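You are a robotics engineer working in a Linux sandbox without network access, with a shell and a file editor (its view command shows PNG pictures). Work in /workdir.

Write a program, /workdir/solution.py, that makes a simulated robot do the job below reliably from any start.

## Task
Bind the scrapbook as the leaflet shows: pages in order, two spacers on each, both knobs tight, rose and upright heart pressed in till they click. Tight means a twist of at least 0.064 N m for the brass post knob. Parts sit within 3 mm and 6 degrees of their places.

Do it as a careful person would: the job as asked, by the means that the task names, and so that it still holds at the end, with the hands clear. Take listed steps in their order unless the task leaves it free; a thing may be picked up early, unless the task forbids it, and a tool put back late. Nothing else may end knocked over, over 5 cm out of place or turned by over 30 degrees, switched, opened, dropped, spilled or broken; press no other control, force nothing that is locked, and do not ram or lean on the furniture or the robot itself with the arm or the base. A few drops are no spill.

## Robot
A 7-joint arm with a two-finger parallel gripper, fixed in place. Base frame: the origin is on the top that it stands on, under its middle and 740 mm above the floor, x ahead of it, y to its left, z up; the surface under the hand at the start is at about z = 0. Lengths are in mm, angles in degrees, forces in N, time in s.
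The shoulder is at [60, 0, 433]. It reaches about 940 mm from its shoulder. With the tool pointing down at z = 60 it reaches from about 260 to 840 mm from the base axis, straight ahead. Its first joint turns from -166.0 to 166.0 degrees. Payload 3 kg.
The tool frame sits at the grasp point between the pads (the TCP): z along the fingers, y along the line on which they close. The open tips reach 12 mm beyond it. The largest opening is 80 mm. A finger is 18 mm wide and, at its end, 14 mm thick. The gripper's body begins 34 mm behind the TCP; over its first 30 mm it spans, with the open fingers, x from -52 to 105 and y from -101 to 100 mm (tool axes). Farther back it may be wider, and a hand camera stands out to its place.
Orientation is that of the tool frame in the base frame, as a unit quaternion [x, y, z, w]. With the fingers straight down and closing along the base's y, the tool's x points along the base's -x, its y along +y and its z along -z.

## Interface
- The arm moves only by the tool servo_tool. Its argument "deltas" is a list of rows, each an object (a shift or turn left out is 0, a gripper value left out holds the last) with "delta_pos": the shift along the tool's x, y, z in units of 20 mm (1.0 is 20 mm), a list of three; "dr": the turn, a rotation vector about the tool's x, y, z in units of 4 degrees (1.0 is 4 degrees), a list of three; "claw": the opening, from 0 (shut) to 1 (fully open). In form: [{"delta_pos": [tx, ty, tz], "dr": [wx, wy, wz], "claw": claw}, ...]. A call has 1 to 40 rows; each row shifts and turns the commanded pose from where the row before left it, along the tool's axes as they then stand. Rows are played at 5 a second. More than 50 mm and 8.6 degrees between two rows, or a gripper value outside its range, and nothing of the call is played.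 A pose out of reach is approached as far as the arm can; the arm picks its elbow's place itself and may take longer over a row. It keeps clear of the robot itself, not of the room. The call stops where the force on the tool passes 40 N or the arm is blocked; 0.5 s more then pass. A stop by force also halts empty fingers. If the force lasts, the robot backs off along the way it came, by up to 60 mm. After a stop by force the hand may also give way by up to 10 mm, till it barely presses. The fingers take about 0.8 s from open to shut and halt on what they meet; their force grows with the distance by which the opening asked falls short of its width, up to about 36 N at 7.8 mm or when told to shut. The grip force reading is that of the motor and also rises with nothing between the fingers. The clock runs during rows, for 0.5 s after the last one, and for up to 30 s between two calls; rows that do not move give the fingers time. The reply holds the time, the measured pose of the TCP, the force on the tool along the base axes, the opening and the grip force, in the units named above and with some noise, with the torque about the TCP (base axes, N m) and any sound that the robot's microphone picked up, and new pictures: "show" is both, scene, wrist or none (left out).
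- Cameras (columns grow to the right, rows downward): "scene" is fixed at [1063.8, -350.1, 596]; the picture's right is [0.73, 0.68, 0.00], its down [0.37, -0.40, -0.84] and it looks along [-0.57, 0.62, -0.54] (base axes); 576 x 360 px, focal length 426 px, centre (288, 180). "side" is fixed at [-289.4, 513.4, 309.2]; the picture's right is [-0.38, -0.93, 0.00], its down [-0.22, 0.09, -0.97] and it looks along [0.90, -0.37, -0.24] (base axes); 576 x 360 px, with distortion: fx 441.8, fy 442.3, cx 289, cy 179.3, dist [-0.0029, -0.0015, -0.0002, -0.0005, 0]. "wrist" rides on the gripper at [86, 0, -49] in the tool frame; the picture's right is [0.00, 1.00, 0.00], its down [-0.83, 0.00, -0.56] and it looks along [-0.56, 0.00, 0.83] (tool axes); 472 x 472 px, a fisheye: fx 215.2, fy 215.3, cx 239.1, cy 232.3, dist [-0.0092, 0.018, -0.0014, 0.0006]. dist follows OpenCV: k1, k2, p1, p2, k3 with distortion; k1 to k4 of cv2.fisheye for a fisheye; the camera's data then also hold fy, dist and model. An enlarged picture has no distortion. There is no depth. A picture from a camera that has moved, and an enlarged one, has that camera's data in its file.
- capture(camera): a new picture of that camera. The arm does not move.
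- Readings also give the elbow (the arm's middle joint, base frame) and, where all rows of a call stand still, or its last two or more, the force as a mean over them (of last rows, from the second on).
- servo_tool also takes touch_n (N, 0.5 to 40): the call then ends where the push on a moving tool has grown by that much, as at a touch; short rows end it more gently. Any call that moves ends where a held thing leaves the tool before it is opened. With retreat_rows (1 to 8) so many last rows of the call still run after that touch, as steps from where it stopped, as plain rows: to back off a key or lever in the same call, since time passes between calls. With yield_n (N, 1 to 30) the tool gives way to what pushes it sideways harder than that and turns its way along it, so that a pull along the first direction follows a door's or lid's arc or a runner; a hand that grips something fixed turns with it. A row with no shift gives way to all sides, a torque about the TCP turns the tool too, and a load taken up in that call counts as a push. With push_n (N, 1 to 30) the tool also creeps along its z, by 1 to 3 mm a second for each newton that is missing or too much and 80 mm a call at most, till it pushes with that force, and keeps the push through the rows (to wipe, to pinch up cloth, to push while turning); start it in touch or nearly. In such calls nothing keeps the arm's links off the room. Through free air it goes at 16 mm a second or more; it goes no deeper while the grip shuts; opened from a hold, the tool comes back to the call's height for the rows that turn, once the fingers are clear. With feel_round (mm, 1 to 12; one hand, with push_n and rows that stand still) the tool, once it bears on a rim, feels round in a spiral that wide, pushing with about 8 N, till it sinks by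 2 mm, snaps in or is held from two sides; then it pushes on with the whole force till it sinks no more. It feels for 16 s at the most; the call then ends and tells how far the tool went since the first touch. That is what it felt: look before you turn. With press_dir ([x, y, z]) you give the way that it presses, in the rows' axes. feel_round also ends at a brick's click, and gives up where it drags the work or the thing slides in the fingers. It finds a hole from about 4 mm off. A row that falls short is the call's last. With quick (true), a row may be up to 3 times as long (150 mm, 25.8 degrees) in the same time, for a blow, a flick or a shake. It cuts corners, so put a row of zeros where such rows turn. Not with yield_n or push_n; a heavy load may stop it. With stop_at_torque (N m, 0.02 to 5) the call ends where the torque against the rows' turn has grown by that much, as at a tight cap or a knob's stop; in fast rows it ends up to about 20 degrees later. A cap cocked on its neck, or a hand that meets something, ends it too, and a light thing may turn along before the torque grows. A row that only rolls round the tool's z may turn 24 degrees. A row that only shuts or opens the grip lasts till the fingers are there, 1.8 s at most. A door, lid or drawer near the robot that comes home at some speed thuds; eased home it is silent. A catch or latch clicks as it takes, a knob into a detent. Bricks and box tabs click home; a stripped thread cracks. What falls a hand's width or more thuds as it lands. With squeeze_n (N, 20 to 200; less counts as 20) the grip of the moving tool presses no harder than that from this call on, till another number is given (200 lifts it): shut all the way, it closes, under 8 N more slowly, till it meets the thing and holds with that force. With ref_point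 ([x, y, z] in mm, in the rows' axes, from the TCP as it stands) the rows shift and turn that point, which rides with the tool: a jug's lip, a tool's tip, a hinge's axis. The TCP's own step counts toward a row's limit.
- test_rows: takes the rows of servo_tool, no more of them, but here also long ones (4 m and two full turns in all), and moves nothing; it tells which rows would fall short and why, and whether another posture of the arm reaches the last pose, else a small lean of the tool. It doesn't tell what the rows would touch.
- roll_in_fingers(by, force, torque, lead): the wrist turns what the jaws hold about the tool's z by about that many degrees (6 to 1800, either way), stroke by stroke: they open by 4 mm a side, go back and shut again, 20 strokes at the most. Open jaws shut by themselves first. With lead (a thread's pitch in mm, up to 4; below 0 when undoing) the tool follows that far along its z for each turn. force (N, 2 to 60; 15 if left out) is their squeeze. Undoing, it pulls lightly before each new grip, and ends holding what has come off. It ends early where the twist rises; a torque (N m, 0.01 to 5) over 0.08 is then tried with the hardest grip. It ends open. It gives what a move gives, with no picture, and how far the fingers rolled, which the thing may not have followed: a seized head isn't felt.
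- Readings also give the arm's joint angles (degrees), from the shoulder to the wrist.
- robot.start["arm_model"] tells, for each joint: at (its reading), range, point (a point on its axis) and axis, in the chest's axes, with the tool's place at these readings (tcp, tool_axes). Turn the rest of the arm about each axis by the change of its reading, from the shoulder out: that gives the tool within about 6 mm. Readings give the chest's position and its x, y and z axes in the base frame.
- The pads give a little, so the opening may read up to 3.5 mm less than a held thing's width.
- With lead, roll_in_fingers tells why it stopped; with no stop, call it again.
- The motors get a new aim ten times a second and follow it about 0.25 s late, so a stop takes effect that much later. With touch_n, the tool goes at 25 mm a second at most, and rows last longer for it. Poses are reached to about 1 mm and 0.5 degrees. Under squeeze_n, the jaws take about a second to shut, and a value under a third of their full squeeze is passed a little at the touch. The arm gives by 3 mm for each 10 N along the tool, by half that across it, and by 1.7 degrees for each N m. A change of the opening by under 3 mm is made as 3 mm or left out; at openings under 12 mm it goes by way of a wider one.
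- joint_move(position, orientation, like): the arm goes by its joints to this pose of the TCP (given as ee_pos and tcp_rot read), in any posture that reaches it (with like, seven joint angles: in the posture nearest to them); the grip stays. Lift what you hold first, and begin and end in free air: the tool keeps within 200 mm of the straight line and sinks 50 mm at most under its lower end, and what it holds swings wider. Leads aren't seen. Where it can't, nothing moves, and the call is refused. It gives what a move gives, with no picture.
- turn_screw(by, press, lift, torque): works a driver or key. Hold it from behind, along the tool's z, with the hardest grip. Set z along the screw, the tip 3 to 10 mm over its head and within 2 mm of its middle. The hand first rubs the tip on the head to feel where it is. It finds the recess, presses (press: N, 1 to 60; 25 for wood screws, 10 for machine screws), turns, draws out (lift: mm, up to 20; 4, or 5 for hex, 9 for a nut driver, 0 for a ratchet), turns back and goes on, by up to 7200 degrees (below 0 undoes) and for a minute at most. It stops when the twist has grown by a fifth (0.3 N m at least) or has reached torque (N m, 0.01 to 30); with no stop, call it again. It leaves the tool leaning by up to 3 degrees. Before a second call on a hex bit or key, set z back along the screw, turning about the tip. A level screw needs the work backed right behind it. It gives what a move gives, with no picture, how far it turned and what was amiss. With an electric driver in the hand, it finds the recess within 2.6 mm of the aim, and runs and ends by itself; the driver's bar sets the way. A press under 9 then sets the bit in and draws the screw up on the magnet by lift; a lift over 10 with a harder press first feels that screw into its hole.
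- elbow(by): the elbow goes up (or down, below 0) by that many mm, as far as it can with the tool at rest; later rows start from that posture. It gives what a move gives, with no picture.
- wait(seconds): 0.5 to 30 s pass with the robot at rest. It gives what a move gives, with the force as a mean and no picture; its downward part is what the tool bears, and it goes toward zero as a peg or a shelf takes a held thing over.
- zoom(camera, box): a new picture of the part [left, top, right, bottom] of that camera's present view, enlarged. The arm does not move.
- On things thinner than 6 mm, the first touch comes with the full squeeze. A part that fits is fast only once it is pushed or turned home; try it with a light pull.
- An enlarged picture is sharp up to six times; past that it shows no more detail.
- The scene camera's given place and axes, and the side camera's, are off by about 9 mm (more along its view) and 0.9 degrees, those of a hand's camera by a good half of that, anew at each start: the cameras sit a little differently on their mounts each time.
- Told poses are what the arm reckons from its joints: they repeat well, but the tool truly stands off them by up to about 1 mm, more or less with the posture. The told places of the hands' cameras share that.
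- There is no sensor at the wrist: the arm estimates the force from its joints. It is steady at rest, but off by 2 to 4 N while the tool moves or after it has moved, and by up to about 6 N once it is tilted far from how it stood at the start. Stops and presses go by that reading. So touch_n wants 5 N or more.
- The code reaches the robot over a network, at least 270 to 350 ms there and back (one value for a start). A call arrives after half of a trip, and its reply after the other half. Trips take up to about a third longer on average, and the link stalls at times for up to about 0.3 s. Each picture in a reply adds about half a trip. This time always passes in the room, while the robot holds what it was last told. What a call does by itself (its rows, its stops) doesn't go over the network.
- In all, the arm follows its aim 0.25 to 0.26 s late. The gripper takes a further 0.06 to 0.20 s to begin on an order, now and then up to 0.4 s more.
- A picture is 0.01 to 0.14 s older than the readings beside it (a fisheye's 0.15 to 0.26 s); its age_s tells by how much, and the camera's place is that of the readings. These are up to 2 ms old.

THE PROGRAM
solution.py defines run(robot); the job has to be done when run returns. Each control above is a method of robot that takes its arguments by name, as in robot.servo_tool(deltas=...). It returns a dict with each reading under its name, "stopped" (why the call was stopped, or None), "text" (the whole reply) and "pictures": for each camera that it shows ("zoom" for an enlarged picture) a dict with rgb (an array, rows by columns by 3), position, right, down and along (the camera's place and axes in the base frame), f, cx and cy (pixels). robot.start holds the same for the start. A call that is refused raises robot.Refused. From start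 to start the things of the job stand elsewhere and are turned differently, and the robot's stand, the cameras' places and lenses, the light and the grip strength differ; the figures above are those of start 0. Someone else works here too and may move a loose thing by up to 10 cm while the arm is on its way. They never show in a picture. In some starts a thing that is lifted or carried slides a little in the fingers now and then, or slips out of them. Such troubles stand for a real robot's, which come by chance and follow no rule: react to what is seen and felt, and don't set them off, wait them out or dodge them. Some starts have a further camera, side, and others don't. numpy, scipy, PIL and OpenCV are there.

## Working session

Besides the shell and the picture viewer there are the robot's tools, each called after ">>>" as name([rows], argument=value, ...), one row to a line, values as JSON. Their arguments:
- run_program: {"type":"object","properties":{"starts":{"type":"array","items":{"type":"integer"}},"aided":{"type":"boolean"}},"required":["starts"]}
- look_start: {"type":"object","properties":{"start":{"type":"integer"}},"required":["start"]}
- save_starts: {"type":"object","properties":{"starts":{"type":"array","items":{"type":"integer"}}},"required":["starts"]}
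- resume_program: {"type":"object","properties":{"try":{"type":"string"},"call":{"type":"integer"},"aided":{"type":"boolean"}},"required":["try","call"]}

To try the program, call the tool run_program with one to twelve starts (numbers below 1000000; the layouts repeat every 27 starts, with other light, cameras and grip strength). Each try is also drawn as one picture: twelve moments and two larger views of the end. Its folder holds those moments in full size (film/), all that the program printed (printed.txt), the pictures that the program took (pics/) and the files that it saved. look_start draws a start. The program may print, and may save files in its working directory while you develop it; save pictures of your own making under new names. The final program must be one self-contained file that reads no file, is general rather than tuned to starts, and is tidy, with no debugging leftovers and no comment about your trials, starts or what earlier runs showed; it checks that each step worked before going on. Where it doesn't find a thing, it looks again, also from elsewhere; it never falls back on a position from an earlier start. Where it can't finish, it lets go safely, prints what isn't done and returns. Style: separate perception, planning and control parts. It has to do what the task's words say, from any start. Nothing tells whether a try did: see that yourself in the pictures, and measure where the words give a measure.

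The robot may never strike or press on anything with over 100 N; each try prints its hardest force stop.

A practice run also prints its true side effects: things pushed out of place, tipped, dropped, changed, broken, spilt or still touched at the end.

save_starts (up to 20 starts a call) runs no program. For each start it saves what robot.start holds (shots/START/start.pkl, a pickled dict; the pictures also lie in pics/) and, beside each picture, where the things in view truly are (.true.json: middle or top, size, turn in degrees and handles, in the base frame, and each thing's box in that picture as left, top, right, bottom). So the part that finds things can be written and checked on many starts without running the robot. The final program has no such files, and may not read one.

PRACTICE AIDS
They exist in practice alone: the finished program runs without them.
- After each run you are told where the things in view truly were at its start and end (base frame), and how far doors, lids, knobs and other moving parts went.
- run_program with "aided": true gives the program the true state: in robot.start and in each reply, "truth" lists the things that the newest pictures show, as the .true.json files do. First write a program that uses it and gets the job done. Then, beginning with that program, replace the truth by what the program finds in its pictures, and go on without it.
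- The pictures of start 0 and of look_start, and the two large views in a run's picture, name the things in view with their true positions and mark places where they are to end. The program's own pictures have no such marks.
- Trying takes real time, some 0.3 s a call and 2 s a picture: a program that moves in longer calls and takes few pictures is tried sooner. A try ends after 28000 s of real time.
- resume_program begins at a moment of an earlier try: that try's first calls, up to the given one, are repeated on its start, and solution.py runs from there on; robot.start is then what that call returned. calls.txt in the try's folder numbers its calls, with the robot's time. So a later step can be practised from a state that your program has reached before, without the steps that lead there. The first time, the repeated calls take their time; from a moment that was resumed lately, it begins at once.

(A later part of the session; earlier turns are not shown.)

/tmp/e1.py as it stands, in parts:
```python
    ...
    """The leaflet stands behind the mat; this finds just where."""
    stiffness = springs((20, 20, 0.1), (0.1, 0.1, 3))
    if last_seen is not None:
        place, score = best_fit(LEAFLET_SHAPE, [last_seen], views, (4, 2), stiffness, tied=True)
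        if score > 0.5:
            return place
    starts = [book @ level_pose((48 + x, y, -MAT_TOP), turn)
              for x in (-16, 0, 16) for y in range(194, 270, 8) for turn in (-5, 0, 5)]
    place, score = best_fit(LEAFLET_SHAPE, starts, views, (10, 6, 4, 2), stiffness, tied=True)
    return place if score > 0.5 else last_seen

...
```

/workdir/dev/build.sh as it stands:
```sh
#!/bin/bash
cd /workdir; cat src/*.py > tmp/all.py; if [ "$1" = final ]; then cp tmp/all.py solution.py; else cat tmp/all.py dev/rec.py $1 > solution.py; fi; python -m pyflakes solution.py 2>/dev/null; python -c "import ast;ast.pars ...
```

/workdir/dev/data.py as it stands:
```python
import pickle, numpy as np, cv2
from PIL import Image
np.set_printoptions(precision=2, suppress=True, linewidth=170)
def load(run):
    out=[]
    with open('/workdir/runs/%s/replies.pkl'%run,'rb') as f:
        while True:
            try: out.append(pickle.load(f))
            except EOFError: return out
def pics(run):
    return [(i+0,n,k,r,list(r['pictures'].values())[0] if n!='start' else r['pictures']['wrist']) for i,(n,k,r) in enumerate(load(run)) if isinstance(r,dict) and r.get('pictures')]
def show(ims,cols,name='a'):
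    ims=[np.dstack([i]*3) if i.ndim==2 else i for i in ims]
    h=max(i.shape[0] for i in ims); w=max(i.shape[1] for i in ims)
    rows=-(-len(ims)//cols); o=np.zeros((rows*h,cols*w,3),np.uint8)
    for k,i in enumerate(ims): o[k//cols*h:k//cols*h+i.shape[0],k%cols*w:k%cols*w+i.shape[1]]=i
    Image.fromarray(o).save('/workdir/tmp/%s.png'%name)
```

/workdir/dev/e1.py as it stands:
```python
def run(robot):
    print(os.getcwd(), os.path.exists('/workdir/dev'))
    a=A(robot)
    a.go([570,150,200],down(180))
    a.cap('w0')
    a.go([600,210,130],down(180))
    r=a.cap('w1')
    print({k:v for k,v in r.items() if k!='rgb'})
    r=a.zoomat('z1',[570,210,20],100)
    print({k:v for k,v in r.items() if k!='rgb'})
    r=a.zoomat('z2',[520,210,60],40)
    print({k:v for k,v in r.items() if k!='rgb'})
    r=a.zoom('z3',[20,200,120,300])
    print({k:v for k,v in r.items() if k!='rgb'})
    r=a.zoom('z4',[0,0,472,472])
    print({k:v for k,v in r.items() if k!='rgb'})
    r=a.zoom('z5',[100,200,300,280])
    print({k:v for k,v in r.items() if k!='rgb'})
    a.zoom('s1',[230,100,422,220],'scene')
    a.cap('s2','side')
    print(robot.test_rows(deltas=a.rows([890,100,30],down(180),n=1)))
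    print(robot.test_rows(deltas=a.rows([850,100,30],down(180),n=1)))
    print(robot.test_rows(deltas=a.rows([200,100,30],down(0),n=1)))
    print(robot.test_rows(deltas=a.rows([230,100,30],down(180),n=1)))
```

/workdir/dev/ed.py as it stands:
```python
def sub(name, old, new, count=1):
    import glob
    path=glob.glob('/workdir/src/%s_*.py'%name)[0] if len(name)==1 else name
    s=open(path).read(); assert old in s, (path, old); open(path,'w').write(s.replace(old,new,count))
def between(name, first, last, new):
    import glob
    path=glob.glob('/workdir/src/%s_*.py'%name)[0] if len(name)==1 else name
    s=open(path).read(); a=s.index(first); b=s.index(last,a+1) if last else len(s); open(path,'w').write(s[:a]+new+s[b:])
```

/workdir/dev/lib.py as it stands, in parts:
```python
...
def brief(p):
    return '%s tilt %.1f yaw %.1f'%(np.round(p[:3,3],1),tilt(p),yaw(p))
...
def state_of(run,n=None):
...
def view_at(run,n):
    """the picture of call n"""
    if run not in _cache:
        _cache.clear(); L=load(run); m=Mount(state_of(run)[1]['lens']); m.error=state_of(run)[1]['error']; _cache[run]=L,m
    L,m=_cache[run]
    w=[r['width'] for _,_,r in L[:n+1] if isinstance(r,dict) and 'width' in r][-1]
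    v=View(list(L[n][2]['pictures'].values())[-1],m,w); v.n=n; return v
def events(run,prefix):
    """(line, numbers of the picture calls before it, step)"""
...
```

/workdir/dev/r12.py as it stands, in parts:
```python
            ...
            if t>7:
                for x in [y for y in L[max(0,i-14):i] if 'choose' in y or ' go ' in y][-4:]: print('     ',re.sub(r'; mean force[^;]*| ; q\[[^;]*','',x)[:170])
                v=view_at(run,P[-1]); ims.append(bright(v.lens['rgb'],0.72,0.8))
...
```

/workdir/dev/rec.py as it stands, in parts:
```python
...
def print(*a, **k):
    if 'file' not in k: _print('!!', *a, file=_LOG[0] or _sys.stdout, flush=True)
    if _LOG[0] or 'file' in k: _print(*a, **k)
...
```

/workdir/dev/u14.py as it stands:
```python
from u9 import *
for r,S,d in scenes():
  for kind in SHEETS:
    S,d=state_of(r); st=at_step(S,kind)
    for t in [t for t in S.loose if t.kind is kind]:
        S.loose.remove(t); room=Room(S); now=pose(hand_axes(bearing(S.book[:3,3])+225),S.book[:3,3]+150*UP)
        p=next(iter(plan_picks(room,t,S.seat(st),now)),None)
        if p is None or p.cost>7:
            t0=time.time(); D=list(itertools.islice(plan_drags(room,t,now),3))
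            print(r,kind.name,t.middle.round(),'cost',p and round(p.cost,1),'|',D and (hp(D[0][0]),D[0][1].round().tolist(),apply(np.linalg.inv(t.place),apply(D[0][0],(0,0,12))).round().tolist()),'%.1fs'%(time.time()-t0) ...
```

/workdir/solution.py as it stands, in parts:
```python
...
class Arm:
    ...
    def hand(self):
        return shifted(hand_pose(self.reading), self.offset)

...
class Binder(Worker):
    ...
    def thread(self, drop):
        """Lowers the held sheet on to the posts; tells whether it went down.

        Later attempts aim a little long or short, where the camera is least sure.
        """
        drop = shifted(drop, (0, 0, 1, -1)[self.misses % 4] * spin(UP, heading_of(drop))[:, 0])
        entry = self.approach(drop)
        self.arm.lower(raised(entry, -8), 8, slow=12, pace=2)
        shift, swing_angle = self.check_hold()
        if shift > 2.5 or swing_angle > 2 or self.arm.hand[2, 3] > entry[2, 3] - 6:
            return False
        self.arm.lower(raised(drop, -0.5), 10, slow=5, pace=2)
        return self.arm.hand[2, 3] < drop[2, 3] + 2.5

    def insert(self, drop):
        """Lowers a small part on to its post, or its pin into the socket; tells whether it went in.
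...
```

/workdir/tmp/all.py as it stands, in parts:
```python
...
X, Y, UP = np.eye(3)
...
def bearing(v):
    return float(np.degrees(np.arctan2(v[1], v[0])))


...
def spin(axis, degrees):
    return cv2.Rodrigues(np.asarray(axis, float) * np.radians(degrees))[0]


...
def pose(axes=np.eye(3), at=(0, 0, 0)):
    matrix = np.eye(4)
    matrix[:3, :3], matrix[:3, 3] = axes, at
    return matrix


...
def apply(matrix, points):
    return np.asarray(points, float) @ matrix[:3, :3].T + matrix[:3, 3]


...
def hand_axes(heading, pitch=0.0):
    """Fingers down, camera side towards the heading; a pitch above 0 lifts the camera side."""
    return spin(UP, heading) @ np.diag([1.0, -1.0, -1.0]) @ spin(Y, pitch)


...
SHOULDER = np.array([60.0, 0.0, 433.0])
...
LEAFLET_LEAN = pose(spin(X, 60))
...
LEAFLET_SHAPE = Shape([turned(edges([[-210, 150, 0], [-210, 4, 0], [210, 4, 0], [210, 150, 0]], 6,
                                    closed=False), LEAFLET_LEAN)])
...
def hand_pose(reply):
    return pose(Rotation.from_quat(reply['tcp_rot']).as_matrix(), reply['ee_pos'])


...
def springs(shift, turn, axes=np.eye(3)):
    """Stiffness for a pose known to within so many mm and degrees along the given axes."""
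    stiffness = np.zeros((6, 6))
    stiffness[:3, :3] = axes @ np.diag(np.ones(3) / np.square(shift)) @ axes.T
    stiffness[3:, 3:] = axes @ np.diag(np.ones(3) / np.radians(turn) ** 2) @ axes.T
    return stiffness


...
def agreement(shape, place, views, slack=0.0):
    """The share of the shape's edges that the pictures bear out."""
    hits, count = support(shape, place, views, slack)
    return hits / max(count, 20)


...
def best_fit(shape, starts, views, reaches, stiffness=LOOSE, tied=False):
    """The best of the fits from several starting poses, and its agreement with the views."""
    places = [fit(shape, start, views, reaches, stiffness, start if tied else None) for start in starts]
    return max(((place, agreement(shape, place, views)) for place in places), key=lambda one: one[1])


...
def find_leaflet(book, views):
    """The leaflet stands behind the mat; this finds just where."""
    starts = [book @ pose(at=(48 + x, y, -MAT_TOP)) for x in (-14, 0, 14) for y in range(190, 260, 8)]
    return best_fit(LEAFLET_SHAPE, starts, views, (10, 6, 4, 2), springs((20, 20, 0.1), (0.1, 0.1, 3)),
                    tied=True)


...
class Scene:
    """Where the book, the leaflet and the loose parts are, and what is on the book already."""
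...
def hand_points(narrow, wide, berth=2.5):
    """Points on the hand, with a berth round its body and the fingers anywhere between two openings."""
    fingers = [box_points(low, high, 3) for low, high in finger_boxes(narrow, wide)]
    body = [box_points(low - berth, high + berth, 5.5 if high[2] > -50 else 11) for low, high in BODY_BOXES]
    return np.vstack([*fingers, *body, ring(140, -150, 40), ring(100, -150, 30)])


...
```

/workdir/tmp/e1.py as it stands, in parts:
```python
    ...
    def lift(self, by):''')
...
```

```bash
cd /workdir/dev; cat > u25.py <<'EOF'
from lib import *
# audit: nearest approach of the hand model to the leaflet and the robot's stand over all rows
for run in sys.argv[1:]:
    run=os.path.basename(run); S,d=state_of(run,int(sorted(glob.glob('/workdir/runs/%s/state_*'%run),key=lambda f:int(f.split('_')[-1][:-4]))[0].split('_')[-1][:-4])); L=load(run)
    P=hand_points(0,80,0); P=P[:-70]; inv=np.linalg.inv(S.leaflet@LEAFLET_LEAN); out=[]; out2=[]; h=hand_pose(L[0][2])
    for n,(name,k,r) in enumerate(L):
        if not isinstance(r,dict) or 'ee_pos' not in r or name not in('servo_tool','joint_move','roll_in_fingers'): continue
        H=[hand_pose(r)]; g=h
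        if name=='servo_tool' and not r['stopped']:
            for row in k['deltas']:
                g=g@pose(Rotation.from_rotvec(np.array(row.get('dr',[0,0,0]))*4,degrees=True).as_matrix(),np.array(row['delta_pos'])*20); H.append(g)
        h=H[0]; best=best2=999
        for g in H:
            W=apply(g,P); q=apply(inv,W); dd=np.linalg.norm(np.c_[np.maximum(abs(q[:,0])-210,0),np.maximum(np.maximum(4-q[:,1],q[:,1]-301),0),q[:,2]],axis=1); best=min(best,dd.min())
            best2=min(best2,np.linalg.norm(np.maximum(np.maximum(np.array([-250,-131,0])-W,W-[150,220,101]),0),axis=1).min())
        out.append((round(best,1),n)); out2.append((round(best2,1),n))
    print(run,'leaflet',sorted(out)[:5],'stand',sorted(out2)[:2],flush=True)
EOF
python u25.py ../runs/024_* > /tmp/k.txt & python u25.py ../runs/025_* ../runs/018_*; wait; cat /tmp/k.txt
```

```text
025_start20 leaflet [(np.float64(12.0), 209), (np.float64(12.0), 210), (np.float64(13.4), 81), (np.float64(13.4), 82), (np.float64(13.8), 83)] stand [(np.float64(33.9), 233), (np.float64(37.3), 229)]
025_start21 leaflet [(np.float64(0.0), 39), (np.float64(0.0), 40), (np.float64(0.0), 506), (np.float64(0.0), 520), (np.float64(0.0), 523)] stand [(np.float64(6.3), 73), (np.float64(6.5), 69)]
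025_start22 leaflet [(np.float64(7.2), 512), (np.float64(7.3), 510), (np.float64(7.4), 509), (np.float64(7.4), 513), (np.float64(7.4), 514)] stand [(np.float64(35.3), 325), (np.float64(35.4), 323)]
025_start64 leaflet [(np.float64(0.0), 644), (np.float64(0.0), 645), (np.float64(0.5), 646), (np.float64(2.5), 647), (np.float64(5.8), 641)] stand [(np.float64(46.1), 680), (np.float64(46.1), 683)]
018_start1 leaflet [(np.float64(19.6), 81), (np.float64(19.8), 80), (np.float64(20.1), 79), (np.float64(20.2), 82), (np.float64(20.3), 83)] stand [(np.float64(47.7), 32), (np.float64(50.7), 36)]
018_start2 leaflet [(np.float64(12.0), 117), (np.float64(12.0), 118), (np.float64(12.2), 115), (np.float64(12.7), 113), (np.float64(12.7), 116)] stand [(np.float64(94.6), 432), (np.float64(94.8), 433)]
018_start3 leaflet [(np.float64(0.6), 482), (np.float64(0.6), 483), (np.float64(2.6), 484), (np.float64(6.8), 480), (np.float64(6.8), 481)] stand [(np.float64(28.9), 274), (np.float64(29.4), 275)]
018_start9 leaflet [(np.float64(6.0), 351), (np.float64(6.0), 352), (np.float64(7.9), 353), (np.float64(9.8), 145), (np.float64(9.8), 146)] stand [(np.float64(18.1), 40), (np.float64(18.1), 43)]
024_start35 leaflet [(np.float64(10.5), 738), (np.float64(10.9), 739), (np.float64(10.9), 740), (np.float64(11.0), 43), (np.float64(11.1), 42)] stand [(np.float64(56.4), 177), (np.float64(57.7), 176)]
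024_start37 leaflet [(np.float64(0.9), 637), (np.float64(0.9), 638), (np.float64(1.0), 636), (np.float64(3.2), 639), (np.float64(6.9), 634)] stand [(np.float64(48.7), 210), (np.float64(49.6), 1089)]
024_start38 leaflet [(np.float64(2.2), 509), (np.float64(2.3), 513), (np.float64(2.3), 514), (np.float64(2.7), 512), (np.float64(2.8), 510)] stand [(np.float64(9.3), 43), (np.float64(9.6), 44)]
024_start40 leaflet [(np.float64(1.2), 805), (np.float64(1.5), 802), (np.float64(1.8), 803), (np.float64(1.8), 804), (np.float64(1.8), 806)] stand [(np.float64(16.3), 260), (np.float64(16.8), 262)]
```

```bash
cd /workdir; python - <<'EOF'
s=open('/tmp/e1.py').read()
s=s.replace('''    stiffness = springs((20, 20, 0.1), (0.1, 0.1, 3))
    if last_seen is not None:
        place, score = best_fit(LEAFLET_SHAPE, [last_seen], views, (4, 2), stiffness, tied=True)
        if score > 0.5:
            return place
''','').replace('''    place, score = best_fit(LEAFLET_SHAPE, starts, views, (10, 6, 4, 2), stiffness, tied=True)
''','''    place, score = best_fit(LEAFLET_SHAPE, [last_seen, *starts], views, (10, 6, 4, 2),
                            springs((20, 20, 0.1), (0.1, 0.1, 3)), tied=True)
''')
s+='''
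sub('h',"""        self.arm.lift(max(10, 200 - self.arm.aim[2, 3]))
        around = bearing(self.scene.book[:3, 3] - SHOULDER)
        easy = pose(hand_axes(around + 230), SHOULDER + spin(UP, around) @ (440, 0, -130))
""","""        around = bearing(self.scene.book[:3, 3] - SHOULDER)
        easy = pose(hand_axes(around + 230), SHOULDER + spin(UP, around) @ (440, 0, -130))
        self.arm.lift(max(10, easy[2, 3] - self.arm.aim[2, 3]))
""")
'''
exec(s)
EOF
cd dev; cat > u26.py <<'EOF'
from lib import *
import time
for run in sys.argv[1:]:
  S,d=state_of(run)
  for n,(line,P,step) in enumerate(events(run,'< take_stock')):
    V=[view_at(run,p) for p in (P[-3:] if n%2==0 else P[-6:])]; t=time.time()
    p=find_leaflet(S.book,V,Scene(S.book).leaflet); print(run,line[21:52],'->',brief(np.linalg.inv(S.book)@p),'%.2f %.1fs'%(agreement(LEAFLET_SHAPE,p,V),time.time()-t))
EOF
python u26.py 025_start21 025_start20 024_start40 & python u14.py > /tmp/k.txt; wait; cut -c1-200 /tmp/k.txt | tail -32
```

```text
025_start21 [48.4, 215.7, -10.9] t0.1 y-0.1 -> [ 46.8 216.9 -10.8] tilt 0.2 yaw 0.3 0.90 1.9s
025_start21 [31.7, 184.8, -11.0] t0.0 y-0.1 -> [ 36.4 241.9 -10.7] tilt 0.2 yaw -5.3 0.84 3.5s
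025_start21 [37.8, 240.0, -10.9] t0.1 y-5.7 -> [ 36.3 241.1 -10.9] tilt 0.2 yaw -5.3 0.88 1.9s
025_start21 [36.2, 242.5, -11.1] t0.3 y-4.1 -> [ 36.2 241.3 -10.6] tilt 0.2 yaw -5.3 0.87 3.5s
025_start20 [70.1, 221.1, -10.9] t0.2 y0.5  -> [ 70.1 221.1 -10.9] tilt 0.2 yaw 0.5 0.89 1.7s
025_start20 [70.0, 221.2, -10.7] t0.2 y0.6  -> [ 70.  221.2 -10.7] tilt 0.2 yaw 0.6 0.85 1.8s
025_start20 [70.1, 221.1, -11.0] t0.2 y0.4  -> [ 70.1 221.1 -11. ] tilt 0.2 yaw 0.4 0.88 1.0s
024_start40 [42.1, 221.5, -10.9] t0.1 y-0.5 -> [ 40.6 221.  -10.9] tilt 0.1 yaw -0.2 0.91 1.1s
024_start40 [42.3, 221.8, -10.7] t0.2 y-0.6 -> [ 40.7 221.3 -10.6] tilt 0.2 yaw -0.2 0.86 2.0s
024_start40 [38.6, 221.0, -10.8] t0.2 y0.3  -> [ 40.6 221.  -10.8] tilt 0.2 yaw -0.0 0.92 1.0s
021_start1 blue page [830. 288.  17.] cost 8.0 | ('[816.0, 284.0, 36.0] h0 p30 tw336 st0.04', [-85.0, -31.0, 0.0], [62.0, -9.0, 15.0]) 0.4s
021_start4 blue page [831. 314.  18.] cost 9.6 | ('[817.0, 312.0, 37.0] h20 p30 tw357 st0.21', [-45.0, -78.0, 0.0], [58.0, -8.0, 15.0]) 0.4s
021_start5 pink page [ 797. -391.   20.] cost 8.8 | ('[798.0, -392.0, 39.0] h-40 p30 tw346 st0.62', [-52.0, -19.0, 0.0], [56.0, 7.0, 15.0]) 0.5s
021_start8 green page [257. -38.  18.] cost 8.0 | ('[272.0, -38.0, 37.0] h180 p30 tw187 st0.00', [85.0, 31.0, 0.0], [60.0, -8.0, 15.0]) 0.3s
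022_start10 green page [878. 112.  16.] cost 9.5 | ('[864.0, 112.0, 35.0] h0 p30 tw351 st0.06', [-90.0, 0.0, 0.0], [60.0, -8.0, 15.0]) 0.4s
022_start11 blue page [814. 366.  16.] cost None | ('[794.0, 321.0, 31.0] h0 p30 tw333 st0.00', [-45.0, -78.0, 0.0], [13.0, -6.0, 8.0]) 0.6s
021_start14 green page [868.  97.  16.] cost 7.6 | ('[821.0, 96.0, 35.0] h-140 p-22 tw216 st0.00', [-90.0, 0.0, 0.0], [16.0, 5.0, 7.0]) 0.6s
021_start17 blue page [814. 347.  16.] cost 8.8 | ('[802.0, 342.0, 37.0] h20 p30 tw355 st0.16', [-69.0, -58.0, 0.0], [60.0, 9.0, 16.0]) 0.5s
021_start18 green page [ 201. -795.   17.] cost 8.1 | ('[202.0, -782.0, 35.0] h120 p-22 tw202 st0.00', [-16.0, 89.0, 0.0], [56.0, -8.0, 14.0]) 0.3s
022_start19 blue page [806. 366.  18.] cost 8.3 | ('[807.0, 317.0, 29.0] h20 p30 tw357 st0.12', [-69.0, -58.0, 0.0], [13.0, -7.0, 7.0]) 0.3s
```

```bash
cd /workdir; for s in 024_start35 024_start38 025_start20 025_start22 025_start64; do grep -B1 -A2 "^< thread True" runs/$s/log.txt | grep -v "^--\|test_rows" | sed 's/ ; q\[[^;]*//; s/; mean force[^;]*//; s/the force on the tool changed.*/TOUCH/; s/ w[0-9]* go deltas=/ n/' | awk '{printf "%s |", $0; if (NR%4==0) print ""}' | cut -c1-215; done
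```

```text
  #87 n7 touch_n=10 t145.4 ; [503.3, 158.0, 39.1] ; F[0.2, -0.3, -0.5] ; w65.1 |< thread True depth 54.2 left 0.1  |  #88 n2 t146.8 ; [503.6, 158.0, 38.7] ; F[1.4, -0.8, 0.4] ; w75.0 |  #89 n4 t148.5 ; [503.2, 157.6
  #228 n6 touch_n=10 t360.0 ; [503.3, 157.1, 51.6] ; F[-1.4, 1.3, 0.6] ; w64.8 |< thread True depth 43.6 left 0.1  |  #229 n2 t361.4 ; [503.3, 157.0, 50.4] ; F[-0.9, 1.3, -1.6] ; w74.9 |  #230 n4 t363.1 ; [502.7, 15
  #347 n6 touch_n=10 t516.7 ; [504.2, 158.8, 60.3] ; F[0.3, 0.6, 0.1] ; w65.1 |< thread True depth 33.1 left 0.3  |  #348 n2 t518.3 ; [504.3, 159.0, 60.3] ; F[-0.3, 0.9, 1.8] ; w74.9 |  #349 n4 t520.0 ; [503.8, 158.
  #461 n5 touch_n=10 t668.2 ; [503.2, 157.3, 70.3] ; F[-0.3, 0.1, -0.7] ; w65.1 |< thread True depth 22.1 left 0.7  |  #462 n2 t669.6 ; [503.2, 157.3, 70.3] ; F[-0.7, 0.0, -1.3] ; w75.0 |  #463 n4 t671.3 ; [502.8, 1
  #618 n5 touch_n=10 t863.0 ; [504.2, 157.5, 82.9] ; F[0.3, 0.9, 1.6] ; w45.1 |< thread True depth 12.3 left 0.6  |  #619 n2 t864.4 ; [504.2, 157.6, 82.0] ; F[0.4, 1.6, -0.6] ; w55.0 |  #620 n4 t866.0 ; [504.0, 157.
  #60 n7 touch_n=10 t102.3 ; [483.2, 194.9, 43.7] ; F[0.1, -2.0, 2.8] ; w65.0; stopped in row 7: TOUCH |< thread True depth 52.2 left 2.1  |  #61 n2 t103.7 ; [483.1, 194.9, 43.7] ; F[-0.1, -1.8, 1.9] ; w75.1 |  #62 
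  #166 n6 touch_n=10 t243.3 ; [482.1, 195.0, 48.8] ; F[-0.6, -0.9, 4.2] ; w65.3 |< thread True depth 43.8 left -0.1  |  #167 n2 t244.7 ; [481.3, 194.6, 48.2] ; F[-2.1, -0.4, 2.0] ; w75.1 |  #168 n4 t246.3 ; [481.4, 
  #298 n6 touch_n=10 t407.9 ; [480.7, 194.5, 62.8] ; F[-0.8, -0.7, -0.2] ; w65.0 |< thread True depth 33.2 left 0.1  |  #299 n2 t409.2 ; [481.0, 194.3, 61.7] ; F[0.4, -1.0, 0.6] ; w75.1 |  #300 n4 t410.9 ; [480.6, 1
  #449 n5 touch_n=10 t612.2 ; [481.7, 194.0, 70.6] ; F[0.0, -1.3, 4.4] ; w65.3 |< thread True depth 22.3 left 0.6  |  #450 n2 t613.7 ; [481.5, 194.0, 69.7] ; F[-2.5, -0.7, 2.5] ; w75.1 |  #451 n4 t615.3 ; [481.5, 19
  #590 n5 touch_n=10 t795.7 ; [482.0, 195.3, 82.2] ; F[0.9, 0.0, 3.5] ; w45.2 |< thread True depth 12.2 left 0.3  |  #591 n2 t797.1 ; [482.0, 195.4, 82.3] ; F[0.0, -0.9, 2.5] ; w55.1 |  #592 n4 t798.7 ; [481.9, 194.
  #57 n7 touch_n=10 t100.0 ; [532.7, 245.6, 39.5] ; F[-1.4, -0.9, 6.1] ; w65.2 |< thread True depth 53.0 left 1.1  |  #58 n2 t102.0 ; [532.6, 245.8, 39.4] ; F[0.2, 0.0, 1.9] ; w75.3 |  #59 n4 t103.6 ; [532.1, 245.0,
  #157 n6 touch_n=10 t242.6 ; [532.4, 244.7, 48.8] ; F[-1.1, 0.1, 3.3] ; w65.2; stopped in row 6: TOUCH |< thread True depth 43.4 left 0.2  |  #158 n2 t244.1 ; [532.4, 244.8, 48.7] ; F[-1.0, 0.0, 2.9] ; w75.3 |  #15
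  #257 n6 touch_n=10 t385.7 ; [532.3, 245.3, 59.1] ; F[0.0, 0.1, 0.4] ; w65.2 |< thread True depth 33.3 left -0.0  |  #258 n2 t387.1 ; [532.3, 245.2, 59.1] ; F[0.3, 0.0, -0.2] ; w75.3 |  #259 n4 t388.8 ; [532.1, 245
  #447 n5 touch_n=10 t653.5 ; [532.4, 245.5, 71.1] ; F[-1.4, -0.5, 6.1] ; w65.2 |< thread True depth 20.9 left 2.2  |  #448 n2 t655.4 ; [532.2, 245.5, 71.1] ; F[-0.2, 0.2, 0.6] ; w75.3 |  #449 n4 t657.1 ; [532.0, 24
  #552 n5 touch_n=10 t791.1 ; [532.8, 245.4, 82.0] ; F[-1.3, -0.3, 5.4] ; w45.3 |< thread True depth 11.6 left 1.1  |  #553 n2 t792.9 ; [532.8, 245.4, 82.0] ; F[0.1, 0.3, 1.5] ; w55.4 |  #554 n4 t794.6 ; [532.4, 244
  #77 n7 touch_n=10 t135.7 ; [195.1, -482.8, 38.6] ; F[0.8, 0.2, 0.0] ; w65.1 |< thread True depth 54.2 left 0.0  |  #78 n2 t137.2 ; [195.1, -482.9, 38.5] ; F[0.7, 0.1, -0.3] ; w75.3 |  #79 n4 t138.9 ; [195.8, -482.
  #236 n6 touch_n=10 t388.4 ; [194.8, -482.0, 49.7] ; F[0.2, 3.0, 3.3] ; w65.1 |< thread True depth 43.1 left 0.9  |  #237 n2 t390.3 ; [195.1, -482.0, 49.7] ; F[0.8, 1.1, -0.9] ; w75.3 |  #238 n4 t392.0 ; [194.5, -4
  #344 n6 touch_n=10 t536.7 ; [194.1, -482.4, 60.7] ; F[-0.2, 0.6, 0.3] ; w65.1; stopped in row 6: TOUCH |< thread True depth 31.9 left 1.6  |  #345 n2 t538.2 ; [194.1, -482.4, 60.6] ; F[-0.6, 0.2, -0.5] ; w75.3 |  
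  #455 n5 touch_n=10 t690.1 ; [193.5, -482.0, 71.7] ; F[-0.6, 0.3, 3.4] ; w65.1 |< thread True depth 23.0 left 0.7  |  #456 n2 t691.5 ; [192.9, -481.2, 70.9] ; F[-0.7, -0.3, 1.9] ; w75.3 |  #457 n4 t693.2 ; [194.2, 
  #582 n5 touch_n=10 t864.4 ; [194.7, -482.5, 82.0] ; F[0.8, 1.2, 1.9] ; w45.2 |< thread True depth 12.3 left 0.5  |  #583 n2 t865.9 ; [194.5, -482.3, 81.2] ; F[0.7, 0.9, 0.7] ; w55.4 |  #584 n4 t867.6 ; [194.7, -48
  #60 n7 touch_n=10 t101.8 ; [581.7, 195.2, 39.3] ; F[-1.3, 1.9, 4.3] ; w65.1 |< thread True depth 52.8 left 1.5  |  #61 n2 t103.2 ; [581.7, 195.3, 38.2] ; F[-1.5, 0.9, 3.1] ; w75.0 |  #62 n4 t104.8 ; [581.5, 195.0,
  #201 n6 touch_n=10 t299.6 ; [582.6, 195.8, 48.4] ; F[-2.2, 0.9, 3.7] ; w65.1 |< thread True depth 43.8 left 0.4  |  #202 n2 t301.1 ; [582.6, 195.8, 48.4] ; F[-2.5, -0.5, 4.3] ; w75.0 |  #203 n4 t302.7 ; [582.8, 19
  #309 n6 touch_n=10 t440.8 ; [581.9, 195.2, 59.2] ; F[-0.1, -1.1, 4.1] ; w65.1 |< thread True depth 33.1 left 0.4  |  #310 n2 t442.2 ; [581.9, 194.9, 58.8] ; F[-0.4, -2.7, 5.0] ; w74.8 |  #311 n4 t443.8 ; [581.5, 1
  #406 n5 touch_n=10 t569.8 ; [582.7, 195.2, 72.4] ; F[-4.3, 0.6, 6.0] ; w65.1 |< thread True depth 23.3 left 0.3  |  #407 n2 t571.2 ; [582.8, 195.3, 71.9] ; F[-3.0, 2.1, 4.2] ; w75.0 |  #408 n4 t572.8 ; [581.8, 194
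  #549 n5 touch_n=10 t764.2 ; [582.0, 195.2, 83.6] ; F[-2.3, 0.5, 7.1] ; w45.1 |< thread True depth 10.5 left 2.1  |  #550 n2 t766.1 ; [582.0, 195.2, 83.6] ; F[-1.8, 1.4, 1.5] ; w55.0 |  #551 n4 t767.7 ; [581.7, 195
```

```bash
cd /workdir; python - <<'EOF'
import sys; sys.path.insert(0,'/workdir/dev')
from ed import *
sub('h','return self.arm.hand[2, 3] < drop[2, 3] + 2.5','return self.arm.hand[2, 3] < drop[2, 3] + 4.5')
EOF
dev/build.sh; python -c "import runpy; runpy.run_path('solution.py')" && echo ok
```

```text
2278 solution.py
ok
```

>>> run_program(starts=[23,24,25,26])

```text
start 23: the program ran to its end; ended at 1282 s after 745 calls; force stops 0; side effects: none; picture: runs/026_start23/film.png
truly, at the start (base frame, mm): pink album page middle [219.0, 325.0, 16.0], turned 104.0 degrees; pearl spacer middle [374.0, 90.0, 15.0], turned 95.0 degrees; pearl spacer middle [410.0, 89.0, 15.0], turned -163.0 degrees; green album page middle [783.0, 84.0, 16.0], turned 68.0 degrees; pearl spacer middle [368.0, 170.0, 15.0], turned 0.0 degrees; pearl spacer middle [414.0, 170.0, 15.0], turned 0.0 degrees; yellow album page middle [264.0, 133.0, 16.0], turned 0.0 degrees; pearl spacer middle [364.0, 309.0, 15.0], turned 8.0 degrees; pearl spacer middle [322.0, 340.0, 4.0], turned -7.0 degrees; blue album page middle [765.0, 287.0, 16.0], turned -164.0 degrees; pearl spacer middle [417.0, 252.0, 15.0], turned -2.0 degrees; pearl spacer middle [423.0, 326.0, 15.0], turned -140.0 degrees; front cover middle [520.0, 271.0, 17.0], turned 0.0 degrees; brass post knob middle [648.0, 105.0, 19.0], turned 0.0 degrees; brass post knob middle [648.0, 160.0, 19.0], turned 0.0 degrees; red paper rose middle [649.0, 225.0, 28.0], turned 0.0 degrees
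truly, at the end (base frame, mm): pink album page middle [527.0, 145.0, 28.0], turned 0.0 degrees; pearl spacer middle [473.0, 172.0, 50.0], turned 99.0 degrees; pearl spacer middle [473.0, 116.0, 61.0], turned -162.0 degrees; green album page middle [527.0, 145.0, 39.0], turned 1.0 degrees; pearl spacer middle [473.0, 117.0, 50.0], turned -19.0 degrees; pearl spacer middle [472.0, 117.0, 40.0], turned -6.0 degrees; yellow album page middle [526.0, 144.0, 49.0], turned 0.0 degrees; pearl spacer middle [473.0, 172.0, 40.0], turned -8.0 degrees; blue album page middle [527.0, 144.0, 60.0], turned -1.0 degrees; pearl spacer middle [473.0, 172.0, 61.0], turned -13.0 degrees; pearl spacer middle [472.0, 116.0, 29.0], turned -171.0 degrees; front cover middle [520.0, 143.0, 71.0], turned -1.0 degrees; brass post knob middle [472.0, 172.0, 77.0], turned 13.0 degrees; brass post knob middle [472.0, 116.0, 77.0], turned 5.0 degrees; red paper rose middle [533.0, 131.0, 81.0], turned -50.0 degrees; heart charm middle [533.0, 163.0, 77.0], turned -1.0 degrees
The scrapbook is bound.

start 24: the program ran to its end; ended at 1383 s after 793 calls; force stops 1, the hardest at 40 N; side effects: none; picture: runs/026_start24/film.png
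truly, at the start (base frame, mm): pink album page middle [264.0, 261.0, 16.0], turned 0.0 degrees; pearl spacer middle [523.0, 50.0, 4.0], turned 11.0 degrees; pearl spacer middle [378.0, 10.0, 4.0], turned -1.0 degrees; green album page middle [852.0, 86.0, 16.0], turned 147.0 degrees; pearl spacer middle [373.0, 295.0, 15.0], turned -167.0 degrees; pearl spacer middle [426.0, 204.0, 15.0], turned -178.0 degrees; yellow album page middle [264.0, 133.0, 16.0], turned 0.0 degrees; pearl spacer middle [368.0, 220.0, 15.0], turned 0.0 degrees; pearl spacer middle [424.0, 326.0, 15.0], turned -27.0 degrees; blue album page middle [834.0, 269.0, 16.0], turned 108.0 degrees; pearl spacer middle [269.0, 329.0, 15.0], turned 71.0 degrees; pearl spacer middle [381.0, 136.0, 15.0], turned 134.0 degrees; front cover middle [520.0, 271.0, 17.0], turned 0.0 degrees; brass post knob middle [722.0, 210.0, 19.0], turned -73.0 degrees; brass post knob middle [648.0, 160.0, 19.0], turned 0.0 degrees; red paper rose middle [629.0, 209.0, 23.0], turned 159.0 degrees
truly, at the end (base frame, mm): pink album page middle [526.0, 145.0, 28.0], turned 0.0 degrees; pearl spacer middle [473.0, 173.0, 61.0], turned 34.0 degrees; pearl spacer middle [472.0, 118.0, 61.0], turned 6.0 degrees; green album page middle [526.0, 145.0, 39.0], turned 0.0 degrees; pearl spacer middle [472.0, 173.0, 40.0], turned 172.0 degrees; pearl spacer middle [472.0, 117.0, 50.0], turned 170.0 degrees; yellow album page middle [526.0, 145.0, 49.0], turned 0.0 degrees; pearl spacer middle [473.0, 173.0, 50.0], turned -11.0 degrees; pearl spacer middle [472.0, 117.0, 29.0], turned -55.0 degrees; blue album page middle [527.0, 144.0, 60.0], turned -1.0 degrees; pearl spacer middle [473.0, 173.0, 29.0], turned 40.0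 degrees; pearl spacer middle [472.0, 117.0, 40.0], turned 120.0 degrees; front cover middle [521.0, 145.0, 71.0], turned 0.0 degrees; brass post knob middle [472.0, 173.0, 77.0], turned -67.0 degrees; brass post knob middle [472.0, 117.0, 77.0], turned 138.0 degrees; red paper rose middle [532.0, 132.0, 81.0], turned 164.0 degrees
upper knob: stopped in row 5: the held thing left the tool; the commanded pose is now the measured one
The scrapbook is bound.

start 25: the program ran to its end; ended at 68 s after 28 calls; force stops 2, the hardest at 40 N; side effects: none; picture: runs/026_start25/film.png
truly, at the start (base frame, mm): pink album page middle [261.0, -214.0, 16.0], turned -90.0 degrees; pearl spacer middle [-36.0, -289.0, 4.0], turned -62.0 degrees; pearl spacer middle [51.0, -329.0, 7.0], turned -92.0 degrees; green album page middle [60.0, -742.0, 16.0], turned 178.0 degrees; pearl spacer middle [261.0, -382.0, 15.0], turned -111.0 degrees; pearl spacer middle [339.0, -283.0, 7.0], turned 93.0 degrees; yellow album page middle [133.0, -214.0, 16.0], turned -90.0 degrees; pearl spacer middle [162.0, -370.0, 15.0], turned -159.0 degrees; pearl spacer middle [216.0, -318.0, 15.0], turned -10.0 degrees; blue album page middle [339.0, -789.0, 15.0], turned 81.0 degrees; pearl spacer middle [250.0, -345.0, 15.0], turned 147.0 degrees; pearl spacer middle [339.0, -179.0, 4.0], turned 89.0 degrees; front cover middle [271.0, -470.0, 17.0], turned -90.0 degrees; brass post knob middle [102.0, -583.0, 19.0], turned -174.0 degrees; brass post knob middle [25.0, -591.0, 8.0], turned -17.0 degrees; red paper rose middle [211.0, -592.0, 23.0], turned -19.0 degrees
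truly, at the end (base frame, mm): pink album page middle [261.0, -214.0, 16.0], turned -90.0 degrees; pearl spacer middle [-36.0, -289.0, 4.0], turned -62.0 degrees; pearl spacer middle [51.0, -329.0, 7.0], turned -92.0 degrees; green album page middle [60.0, -742.0, 16.0], turned 178.0 degrees; pearl spacer middle [261.0, -382.0, 15.0], turned -111.0 degrees; pearl spacer middle [339.0, -283.0, 7.0], turned 93.0 degrees; yellow album page middle [133.0, -214.0, 16.0], turned -90.0 degrees; pearl spacer middle [162.0, -370.0, 15.0], turned -159.0 degrees; pearl spacer middle [216.0, -318.0, 15.0], turned -10.0 degrees; blue album page middle [339.0, -789.0, 15.0], turned 81.0 degrees; pearl spacer middle [250.0, -345.0, 15.0], turned 147.0 degrees; pearl spacer middle [339.0, -179.0, 4.0], turned 89.0 degrees; front cover middle [271.0, -470.0, 17.0], turned -90.0 degrees; brass post knob middle [102.0, -583.0, 19.0], turned -174.0 degrees; brass post knob middle [25.0, -591.0, 8.0], turned -17.0 degrees; red paper rose middle [211.0, -592.0, 23.0], turned -19.0 degrees
Stopped: the book was not found. Not done: pink page, upper spacer on the pink page, lower spacer on the pink page, green page, upper spacer on the green page, lower spacer on the green page, yellow page, upper spacer on the yellow page, lower spacer on the yellow page, blue page, upper spacer on the blue page, lower spacer on the blue page, front cover, upper knob, lower knob, heart, rose.

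start 26: the program crashed; ended at 40 s after 27 calls; force stops 0; side effects: none; picture: runs/026_start26/film.png
truly, at the start (base frame, mm): pink album page middle [240.0, 251.0, 16.0], turned 59.0 degrees; pearl spacer middle [450.0, 24.0, 15.0], turned 21.0 degrees; pearl spacer middle [603.0, -15.0, 7.0], turned 131.0 degrees; green album page middle [874.0, 25.0, 16.0], turned 22.0 degrees; pearl spacer middle [377.0, 263.0, 15.0], turned -115.0 degrees; pearl spacer middle [366.0, 208.0, 15.0], turned 102.0 degrees; yellow album page middle [349.0, 91.0, 16.0], turned -1.0 degrees; pearl spacer middle [655.0, 167.0, 15.0], turned 91.0 degrees; pearl spacer middle [666.0, 291.0, 7.0], turned -177.0 degrees; blue album page middle [856.0, 187.0, 16.0], turned 75.0 degrees; pearl spacer middle [232.0, 148.0, 15.0], turned -174.0 degrees; pearl spacer middle [415.0, 248.0, 15.0], turned -102.0 degrees; front cover middle [570.0, 221.0, 17.0], turned 0.0 degrees; brass post knob middle [698.0, 55.0, 19.0], turned 0.0 degrees; brass post knob middle [698.0, 110.0, 19.0], turned 0.0 degrees; red paper rose middle [715.0, 181.0, 22.0], turned 2.0 degrees
truly, at the end (base frame, mm): pink album page middle [240.0, 251.0, 16.0], turned 59.0 degrees; pearl spacer middle [450.0, 24.0, 15.0], turned 21.0 degrees; pearl spacer middle [603.0, -15.0, 7.0], turned 131.0 degrees; green album page middle [874.0, 25.0, 16.0], turned 22.0 degrees; pearl spacer middle [377.0, 263.0, 15.0], turned -115.0 degrees; pearl spacer middle [366.0, 208.0, 15.0], turned 102.0 degrees; yellow album page middle [349.0, 91.0, 16.0], turned -1.0 degrees; pearl spacer middle [655.0, 167.0, 15.0], turned 91.0 degrees; pearl spacer middle [666.0, 291.0, 7.0], turned -177.0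 degrees; blue album page middle [856.0, 187.0, 16.0], turned 75.0 degrees; pearl spacer middle [232.0, 148.0, 15.0], turned -174.0 degrees; pearl spacer middle [415.0, 248.0, 15.0], turned -102.0 degrees; front cover middle [570.0, 221.0, 17.0], turned 0.0 degrees; brass post knob middle [698.0, 55.0, 19.0], turned 0.0 degrees; brass post knob middle [698.0, 110.0, 19.0], turned 0.0 degrees; red paper rose middle [715.0, 181.0, 22.0], turned 2.0 degrees
Traceback (most recent call last):
  File "solution.py", line 2273, in run
    _run(robot)
    ~~~~^^^^^^^
  File "solution.py", line 2183, in run
    binder.survey()
    ~~~~~~~~~~~~~^^
  File "solution.py", line 2228, in g
    t = _time.process_time(); r = f(*a, **k); t = _time.process_time() - t
                                  ~^^^^^^^^^
  File "solution.py", line 1757, in survey
    self.scene.take_stock(views)
    ~~~~~~~~~~~~~~~~~~~~~^^^^^^^
  File "solution.py", line 2228, in g
    t = _time.process_time(); r = f(*a, **k); t = _time.process_time() - t
                                  ~^^^^^^^^^
  File "solution.py", line 1017, in take_stock
    self.spot_all(views)
    ~~~~~~~~~~~~~^^^^^^^
  File "solution.py", line 1022, in spot_all
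    for thing in self.spots(view, Plan([view], raised(self.book, 4), *AREA, 1.5))]
                 ~~~~~~~~~~^^^^^^^^^^^^^^^^^^^^^^^^^^^^^^^^^^^^^^^^^^^^^^^^^^^^^^
  File "solution.py", line 1001, in spots
    middle = at_height(point, view.eye, self.floors(point, 0)[0] + CUES[cue].height)
                                        ~~~~~~~~~~~~~~~~~~~~~^^^
IndexError: list index out of range
```

```bash
cd /workdir; cut -c1-330 runs/026_start25/log.txt | sed 's/; mean force[^;]*//'; grep -n -B14 -A12 "stopped in row.*[0-9] N\|force on the tool passed\|contact" runs/026_start24/log.txt | grep -v test_rows | sed 's/ ; q\[[^;]*//; s/; mean force[^;]*//' | cut -c1-260 | head -60
```

```text
  #1 w4 go deltas=16 t3.9 ; [66.7, -414.7, 450.4] ; F[0.4, -2.0, -0.6] ; w80.0 ; q[-85.4, -4.5, -3.5, 118.5, -0.2, 95.9, 0.2]
  #2 w7 capture  taken
< find_book None (2.5s)
  #3 w15 go deltas=19 t10.8 ; [442.5, -158.3, 449.8] ; F[0.2, -0.9, -1.1] ; w80.0 ; q[-56.0, -5.2, 32.7, 118.5, 1.5, 96.1, -1.8] ; the wrist leant on something, up to 26 N ; stops so far: 1, the hardest at 40 N ; stopped in row 16: the force on the tool passed its limit at 40 N (the readings are from after the stop); the command
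  #4 w17 joint_move position=[475.1, 0.33, 450.24] orientation=[0.0, 0.97, 0.0, -0.26] t12.0 ; [443.2, -157.2, 449.3] ; F[1.3, -0.5, -2.4] ; w80.0 ; q[-55.8, -5.3, 32.6, 118.6, 1.8, 95.9, -2.0] ; the wrist leant on something, up to 40 N ; hardest press of base, trunk or arm so far: 34 N ; stops so far: 2, the hardest at 40 N ; s
  #5 w19 capture  taken
< find_book [245.0, 385.0, 11.0] t0.0 y0.0 (2.7s)
  #6 w27 zoom box=[335, 76, 433, 174] 1.19 times; it has an f, cx and cy of its own
< sharpen_book [257.1, 436.9, 33.6] t0.9 y1.9 0.21 (1.1s)
  #7 w31 go deltas=16 t18.3 ; [443.4, -155.0, 449.3] ; F[1.7, -1.7, -3.0] ; w80.0 ; q[-55.5, -5.4, 32.5, 118.7, 2.1, 96.0, -2.0] ; the wrist leant on something, up to 30 N ; hardest press of base, trunk or arm so far: 34 N ; stops so far: 3, the hardest at 40 N ; stopped in row 3: the arm was blocked; the commanded pose is now t
  #8 w33 joint_move position=[353.84, 293.25, 449.95] orientation=[-0.37, 0.89, -0.1, -0.24] t19.5 ; [443.1, -152.4, 449.6] ; F[2.0, -1.5, -1.2] ; w80.0 ; q[-55.3, -5.6, 32.3, 118.8, 2.4, 96.1, -2.2] ; the wrist leant on something, up to 39 N ; hardest press of base, trunk or arm so far: 39 N ; stops so far: 4, the hardest at 40
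  #9 w35 capture  taken
< find_book [245.0, 385.0, 11.0] t0.0 y0.0 (3.5s)
  #10 w45 zoom box=[332, 76, 431, 175] 1.18 times; it has an f, cx and cy of its own
< sharpen_book [257.4, 429.7, 36.0] t1.9 y2.0 0.20 (1.0s)
  #11 w49 go deltas=7 t27.3 ; [354.2, -293.4, 450.6] ; F[1.1, -1.8, -1.7] ; w80.0 ; q[-64.6, -4.7, 19.1, 118.3, 1.0, 96.0, -1.0] ; the wrist leant on something, up to 8 N ; hardest press of base, trunk or arm so far: 39 N ; stops so far: 4, the hardest at 40 N
  #12 w52 capture  taken
< find_book None (2.5s)
  #13 w60 go deltas=24 t33.4 ; [430.7, -158.5, 450.2] ; F[1.5, 0.0, -2.5] ; w80.0 ; q[-51.8, -7.2, 27.8, 120.6, 1.7, 95.9, -3.2] ; the wrist leant on something, up to 44 N ; hardest press of base, trunk or arm so far: 41 N ; stops so far: 5, the hardest at 40 N ; stopped in row 7: the arm was blocked (hand on something outside);
  #14 w63 joint_move position=[132.36, 408.78, 450.55] orientation=[-0.62, 0.74, -0.17, -0.2] t34.7 ; [442.5, -117.6, 457.3] ; F[2.0, -1.5, -0.7] ; w80.0 ; q[-48.5, -8.9, 29.7, 121.0, 3.2, 96.1, -4.7] ; the wrist leant on something, up to 49 N ; hardest press of base, trunk or arm so far: 41 N ; stops so far: 6, the hardest at 4
  #15 w65 capture  taken
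< find_book [245.0, 385.0, 11.0] t0.0 y0.0 (2.9s)
  #16 w74 zoom box=[331, 91, 432, 191] 1.98 times; it has an f, cx and cy of its own
< sharpen_book [109.6, 354.7, 13.9] t1.2 y91.2 0.19 (1.0s)
  #17 w82 go deltas=15 t43.6 ; [130.4, -407.5, 451.2] ; F[1.4, -1.8, -1.8] ; w80.0 ; q[-74.6, -4.6, -5.4, 118.5, -0.4, 96.3, 0.8] ; the wrist leant on something, up to 13 N ; hardest press of base, trunk or arm so far: 41 N ; stops so far: 6, the hardest at 40 N
  #18 w84 capture  taken
< find_book None (3.6s)
  #19 w93 go deltas=21 t51.2 ; [442.8, -156.9, 450.9] ; F[2.5, 0.6, -1.3] ; w80.0 ; q[-43.2, -4.9, 20.5, 118.6, 0.8, 96.1, -0.8] ; the wrist leant on something, up to 40 N ; hardest press of base, trunk or arm so far: 41 N ; stops so far: 7, the hardest at 40 N ; stopped in row 14: the arm was blocked (hand on something outside)
  #20 w95 joint_move position=[450.0, 141.93, 450.2] orientation=[-0.17, 0.95, -0.04, -0.25] t52.4 ; [442.6, -155.4, 451.0] ; F[2.2, -1.0, -0.9] ; w80.0 ; q[-43.1, -5.0, 20.5, 118.7, 1.0, 96.1, -0.7] ; the wrist leant on something, up to 18 N ; hardest press of base, trunk or arm so far: 41 N ; stops so far: 8, the hardest at 40
  #21 w96 capture  taken
< find_book [245.0, 385.0, 11.0] t0.0 y0.0 (2.9s)
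  #22 w103 zoom box=[336, 76, 434, 174] 1.19 times; it has an f, cx and cy of its own
< sharpen_book [257.4, 422.0, 35.1] t0.2 y2.7 0.18 
  #23 w106 go deltas=3 t58.6 ; [443.2, -153.6, 451.1] ; F[2.6, -0.9, -2.1] ; w80.0 ; q[-42.9, -5.0, 20.3, 118.7, 1.4, 96.2, -1.1] ; the wrist leant on something, up to 57 N ; hardest press of base, trunk or arm so far: 56 N ; stops so far: 9, the hardest at 40 N ; stopped in row 3: the arm was blocked (hand on something outside)
  #24 w107 joint_move position=[450.32, -142.13, 449.98] orientation=[0.17, 0.95, 0.04, -0.25] t59.8 ; [443.2, -153.7, 451.1] ; F[2.4, -1.3, -1.0] ; w80.0 ; q[-42.9, -5.0, 20.3, 118.7, 1.4, 96.2, -1.3] ; the wrist leant on something, up to 43 N ; hardest press of base, trunk or arm so far: 56 N ; stops so far: 10, the hardest at
  #25 w109 capture  taken
< find_book [245.0, 385.0, 11.0] t0.0 y0.0 (2.4s)
  #26 w114 zoom box=[333, 77, 431, 175] 1.18 times; it has an f, cx and cy of its own
< sharpen_book [257.7, 429.7, 37.3] t1.8 y2.3 0.20 
!! Stopped: the book was not found. Not done: pink page, upper spacer on the pink page, lower spacer on the pink page, green page, upper spacer on the green page, lower spacer on the green page, yellow page, upper spacer on the yellow page, lower spacer on the yellow page, blue page, upper spacer on the blue page, lower spacer o
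  #27 w118 go deltas=5 t65.8 ; [442.9, -153.2, 461.0] ; F[2.2, -0.8, -1.6] ; w80.0 ; q[-42.8, -5.5, 20.1, 117.7, 1.5, 97.6, -1.4] ; the wrist leant on something, up to 34 N ; hardest press of base, trunk or arm so far: 56 N ; stops so far: 11, the hardest at 40 N ; stopped in row 4: the arm was blocked; the commanded pose is now
  #28 w119 go deltas=4 t67.4 ; [442.9, -153.5, 470.6] ; F[-0.2, -1.7, -2.2] ; w80.0 ; q[-42.7, -5.8, 20.0, 116.5, 1.5, 99.0, -1.5] ; hardest press of base, trunk or arm so far: 56 N ; stops so far: 11, the hardest at 40 N
END
88-< recognise spacer [268.6, 329.5, 14.7] t0.0 y34.5 (2.2s)
89-< is_there True spacer [268.6, 329.5, 14.7] t0.0 y34.5 [0.61, 0.74] 
91-< choose_pick cost 2.9 w16 part at [0.0, -0.0, 10.5] z-axis [-7.0, -0.0] grasp [269.1, 328.3, 25.1] h-70 p-7 tw235 drop [471.4, 172.0, 45.6] h-105 p-7 tw235 (1.2s)
93-  #73 w221 go deltas=4 t114.2 ; [268.4, 328.3, 66.2] ; F[0.1, -0.9, 2.4] ; w24.0
94-  #74 w222 zoom box=[184, 201, 300, 318] 3.74 times; it has an f, cx and cy of its own
95-  #75 w226 go deltas=4 touch_n=8 t117.0 ; [269.1, 327.8, 37.9] ; F[-0.2, -0.2, 1.2] ; w24.0
96-  #76 w228 go deltas=2 touch_n=8 t118.3 ; [269.8, 328.8, 36.8] ; F[-0.9, -0.2, 0.8] ; w24.0
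97-  #77 w230 go deltas=2 touch_n=8 t119.5 ; [268.3, 328.4, 36.6] ; F[-0.2, 0.0, -0.6] ; w24.0
98-  #78 w231 go deltas=2 touch_n=8 t120.7 ; [269.7, 328.6, 37.1] ; F[0.0, -1.6, 0.1] ; w24.0
99-  #79 w233 go deltas=2 touch_n=8 t122.0 ; [269.3, 328.2, 37.0] ; F[0.1, -1.7, -0.1] ; w24.0
100-  #80 w236 go deltas=6 touch_n=8 t124.0 ; [268.9, 328.1, 25.4] ; F[0.4, -1.3, 1.7] ; w24.0
101-  #81 w238 go deltas=2 touch_n=8 t125.2 ; [268.9, 328.1, 25.5] ; F[0.4, -1.3, 1.8] ; w24.0
102:  #82 w241 go deltas=2 touch_n=8 t126.5 ; [269.8, 328.6, 24.5] ; F[-0.1, -1.3, 0.4] ; w24.0; stops so far: 1, the hardest at 40 N ; stopped in row 2: the force on the tool passed its limit at 40 N (the readings are from after the stop); the commanded pose 
103-  #83 w248 go deltas=2 squeeze_n=200 t128.0 ; [269.8, 328.6, 24.5] ; F[-0.2, -1.4, 0.6] ; w15.0; stops so far: 1, the hardest at 40 N
104-  #84 w255 go deltas=5 t129.8 ; [269.9, 328.7, 60.8] ; F[-1.0, -0.7, -1.0] ; w15.0; stops so far: 1, the hardest at 40 N
105-  #85 w257 zoom box=[198, 278, 290, 370] 4.02 times; it has an f, cx and cy of its own
106-< measure_hold part at [-0.07, 0.09, 9.76] z-axis [-7.6, 0.2] 0.87 (expected part at [-0.02, 0.0, 9.98] z-axis [-6.9, -0.1]) turn 0.7 
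109-  #88 w266 go deltas=12 t134.2 ; [471.6, 170.9, 100.0] ; F[-1.2, 0.5, 2.1] ; w15.0; stops so far: 1, the hardest at 40 N
110-  #89 w269 zoom box=[198, 278, 291, 371] 3.95 times; it has an f, cx and cy of its own
111-< measure_hold part at [-0.09, 0.03, 9.79] z-axis [-7.0, 0.3] 0.87 (expected part at [-0.07, 0.09, 9.76] z-axis [-7.6, 0.2]) turn 0.6 
113-> insert [471.5, 172.0, 45.6] h-105 p-7 tw236
114-  #91 w273 go deltas=3 touch_n=8 t136.5 ; [471.5, 171.7, 92.9] ; F[-1.5, -1.0, 2.8] ; w15.0; stops so far: 1, the hardest at 40 N
```

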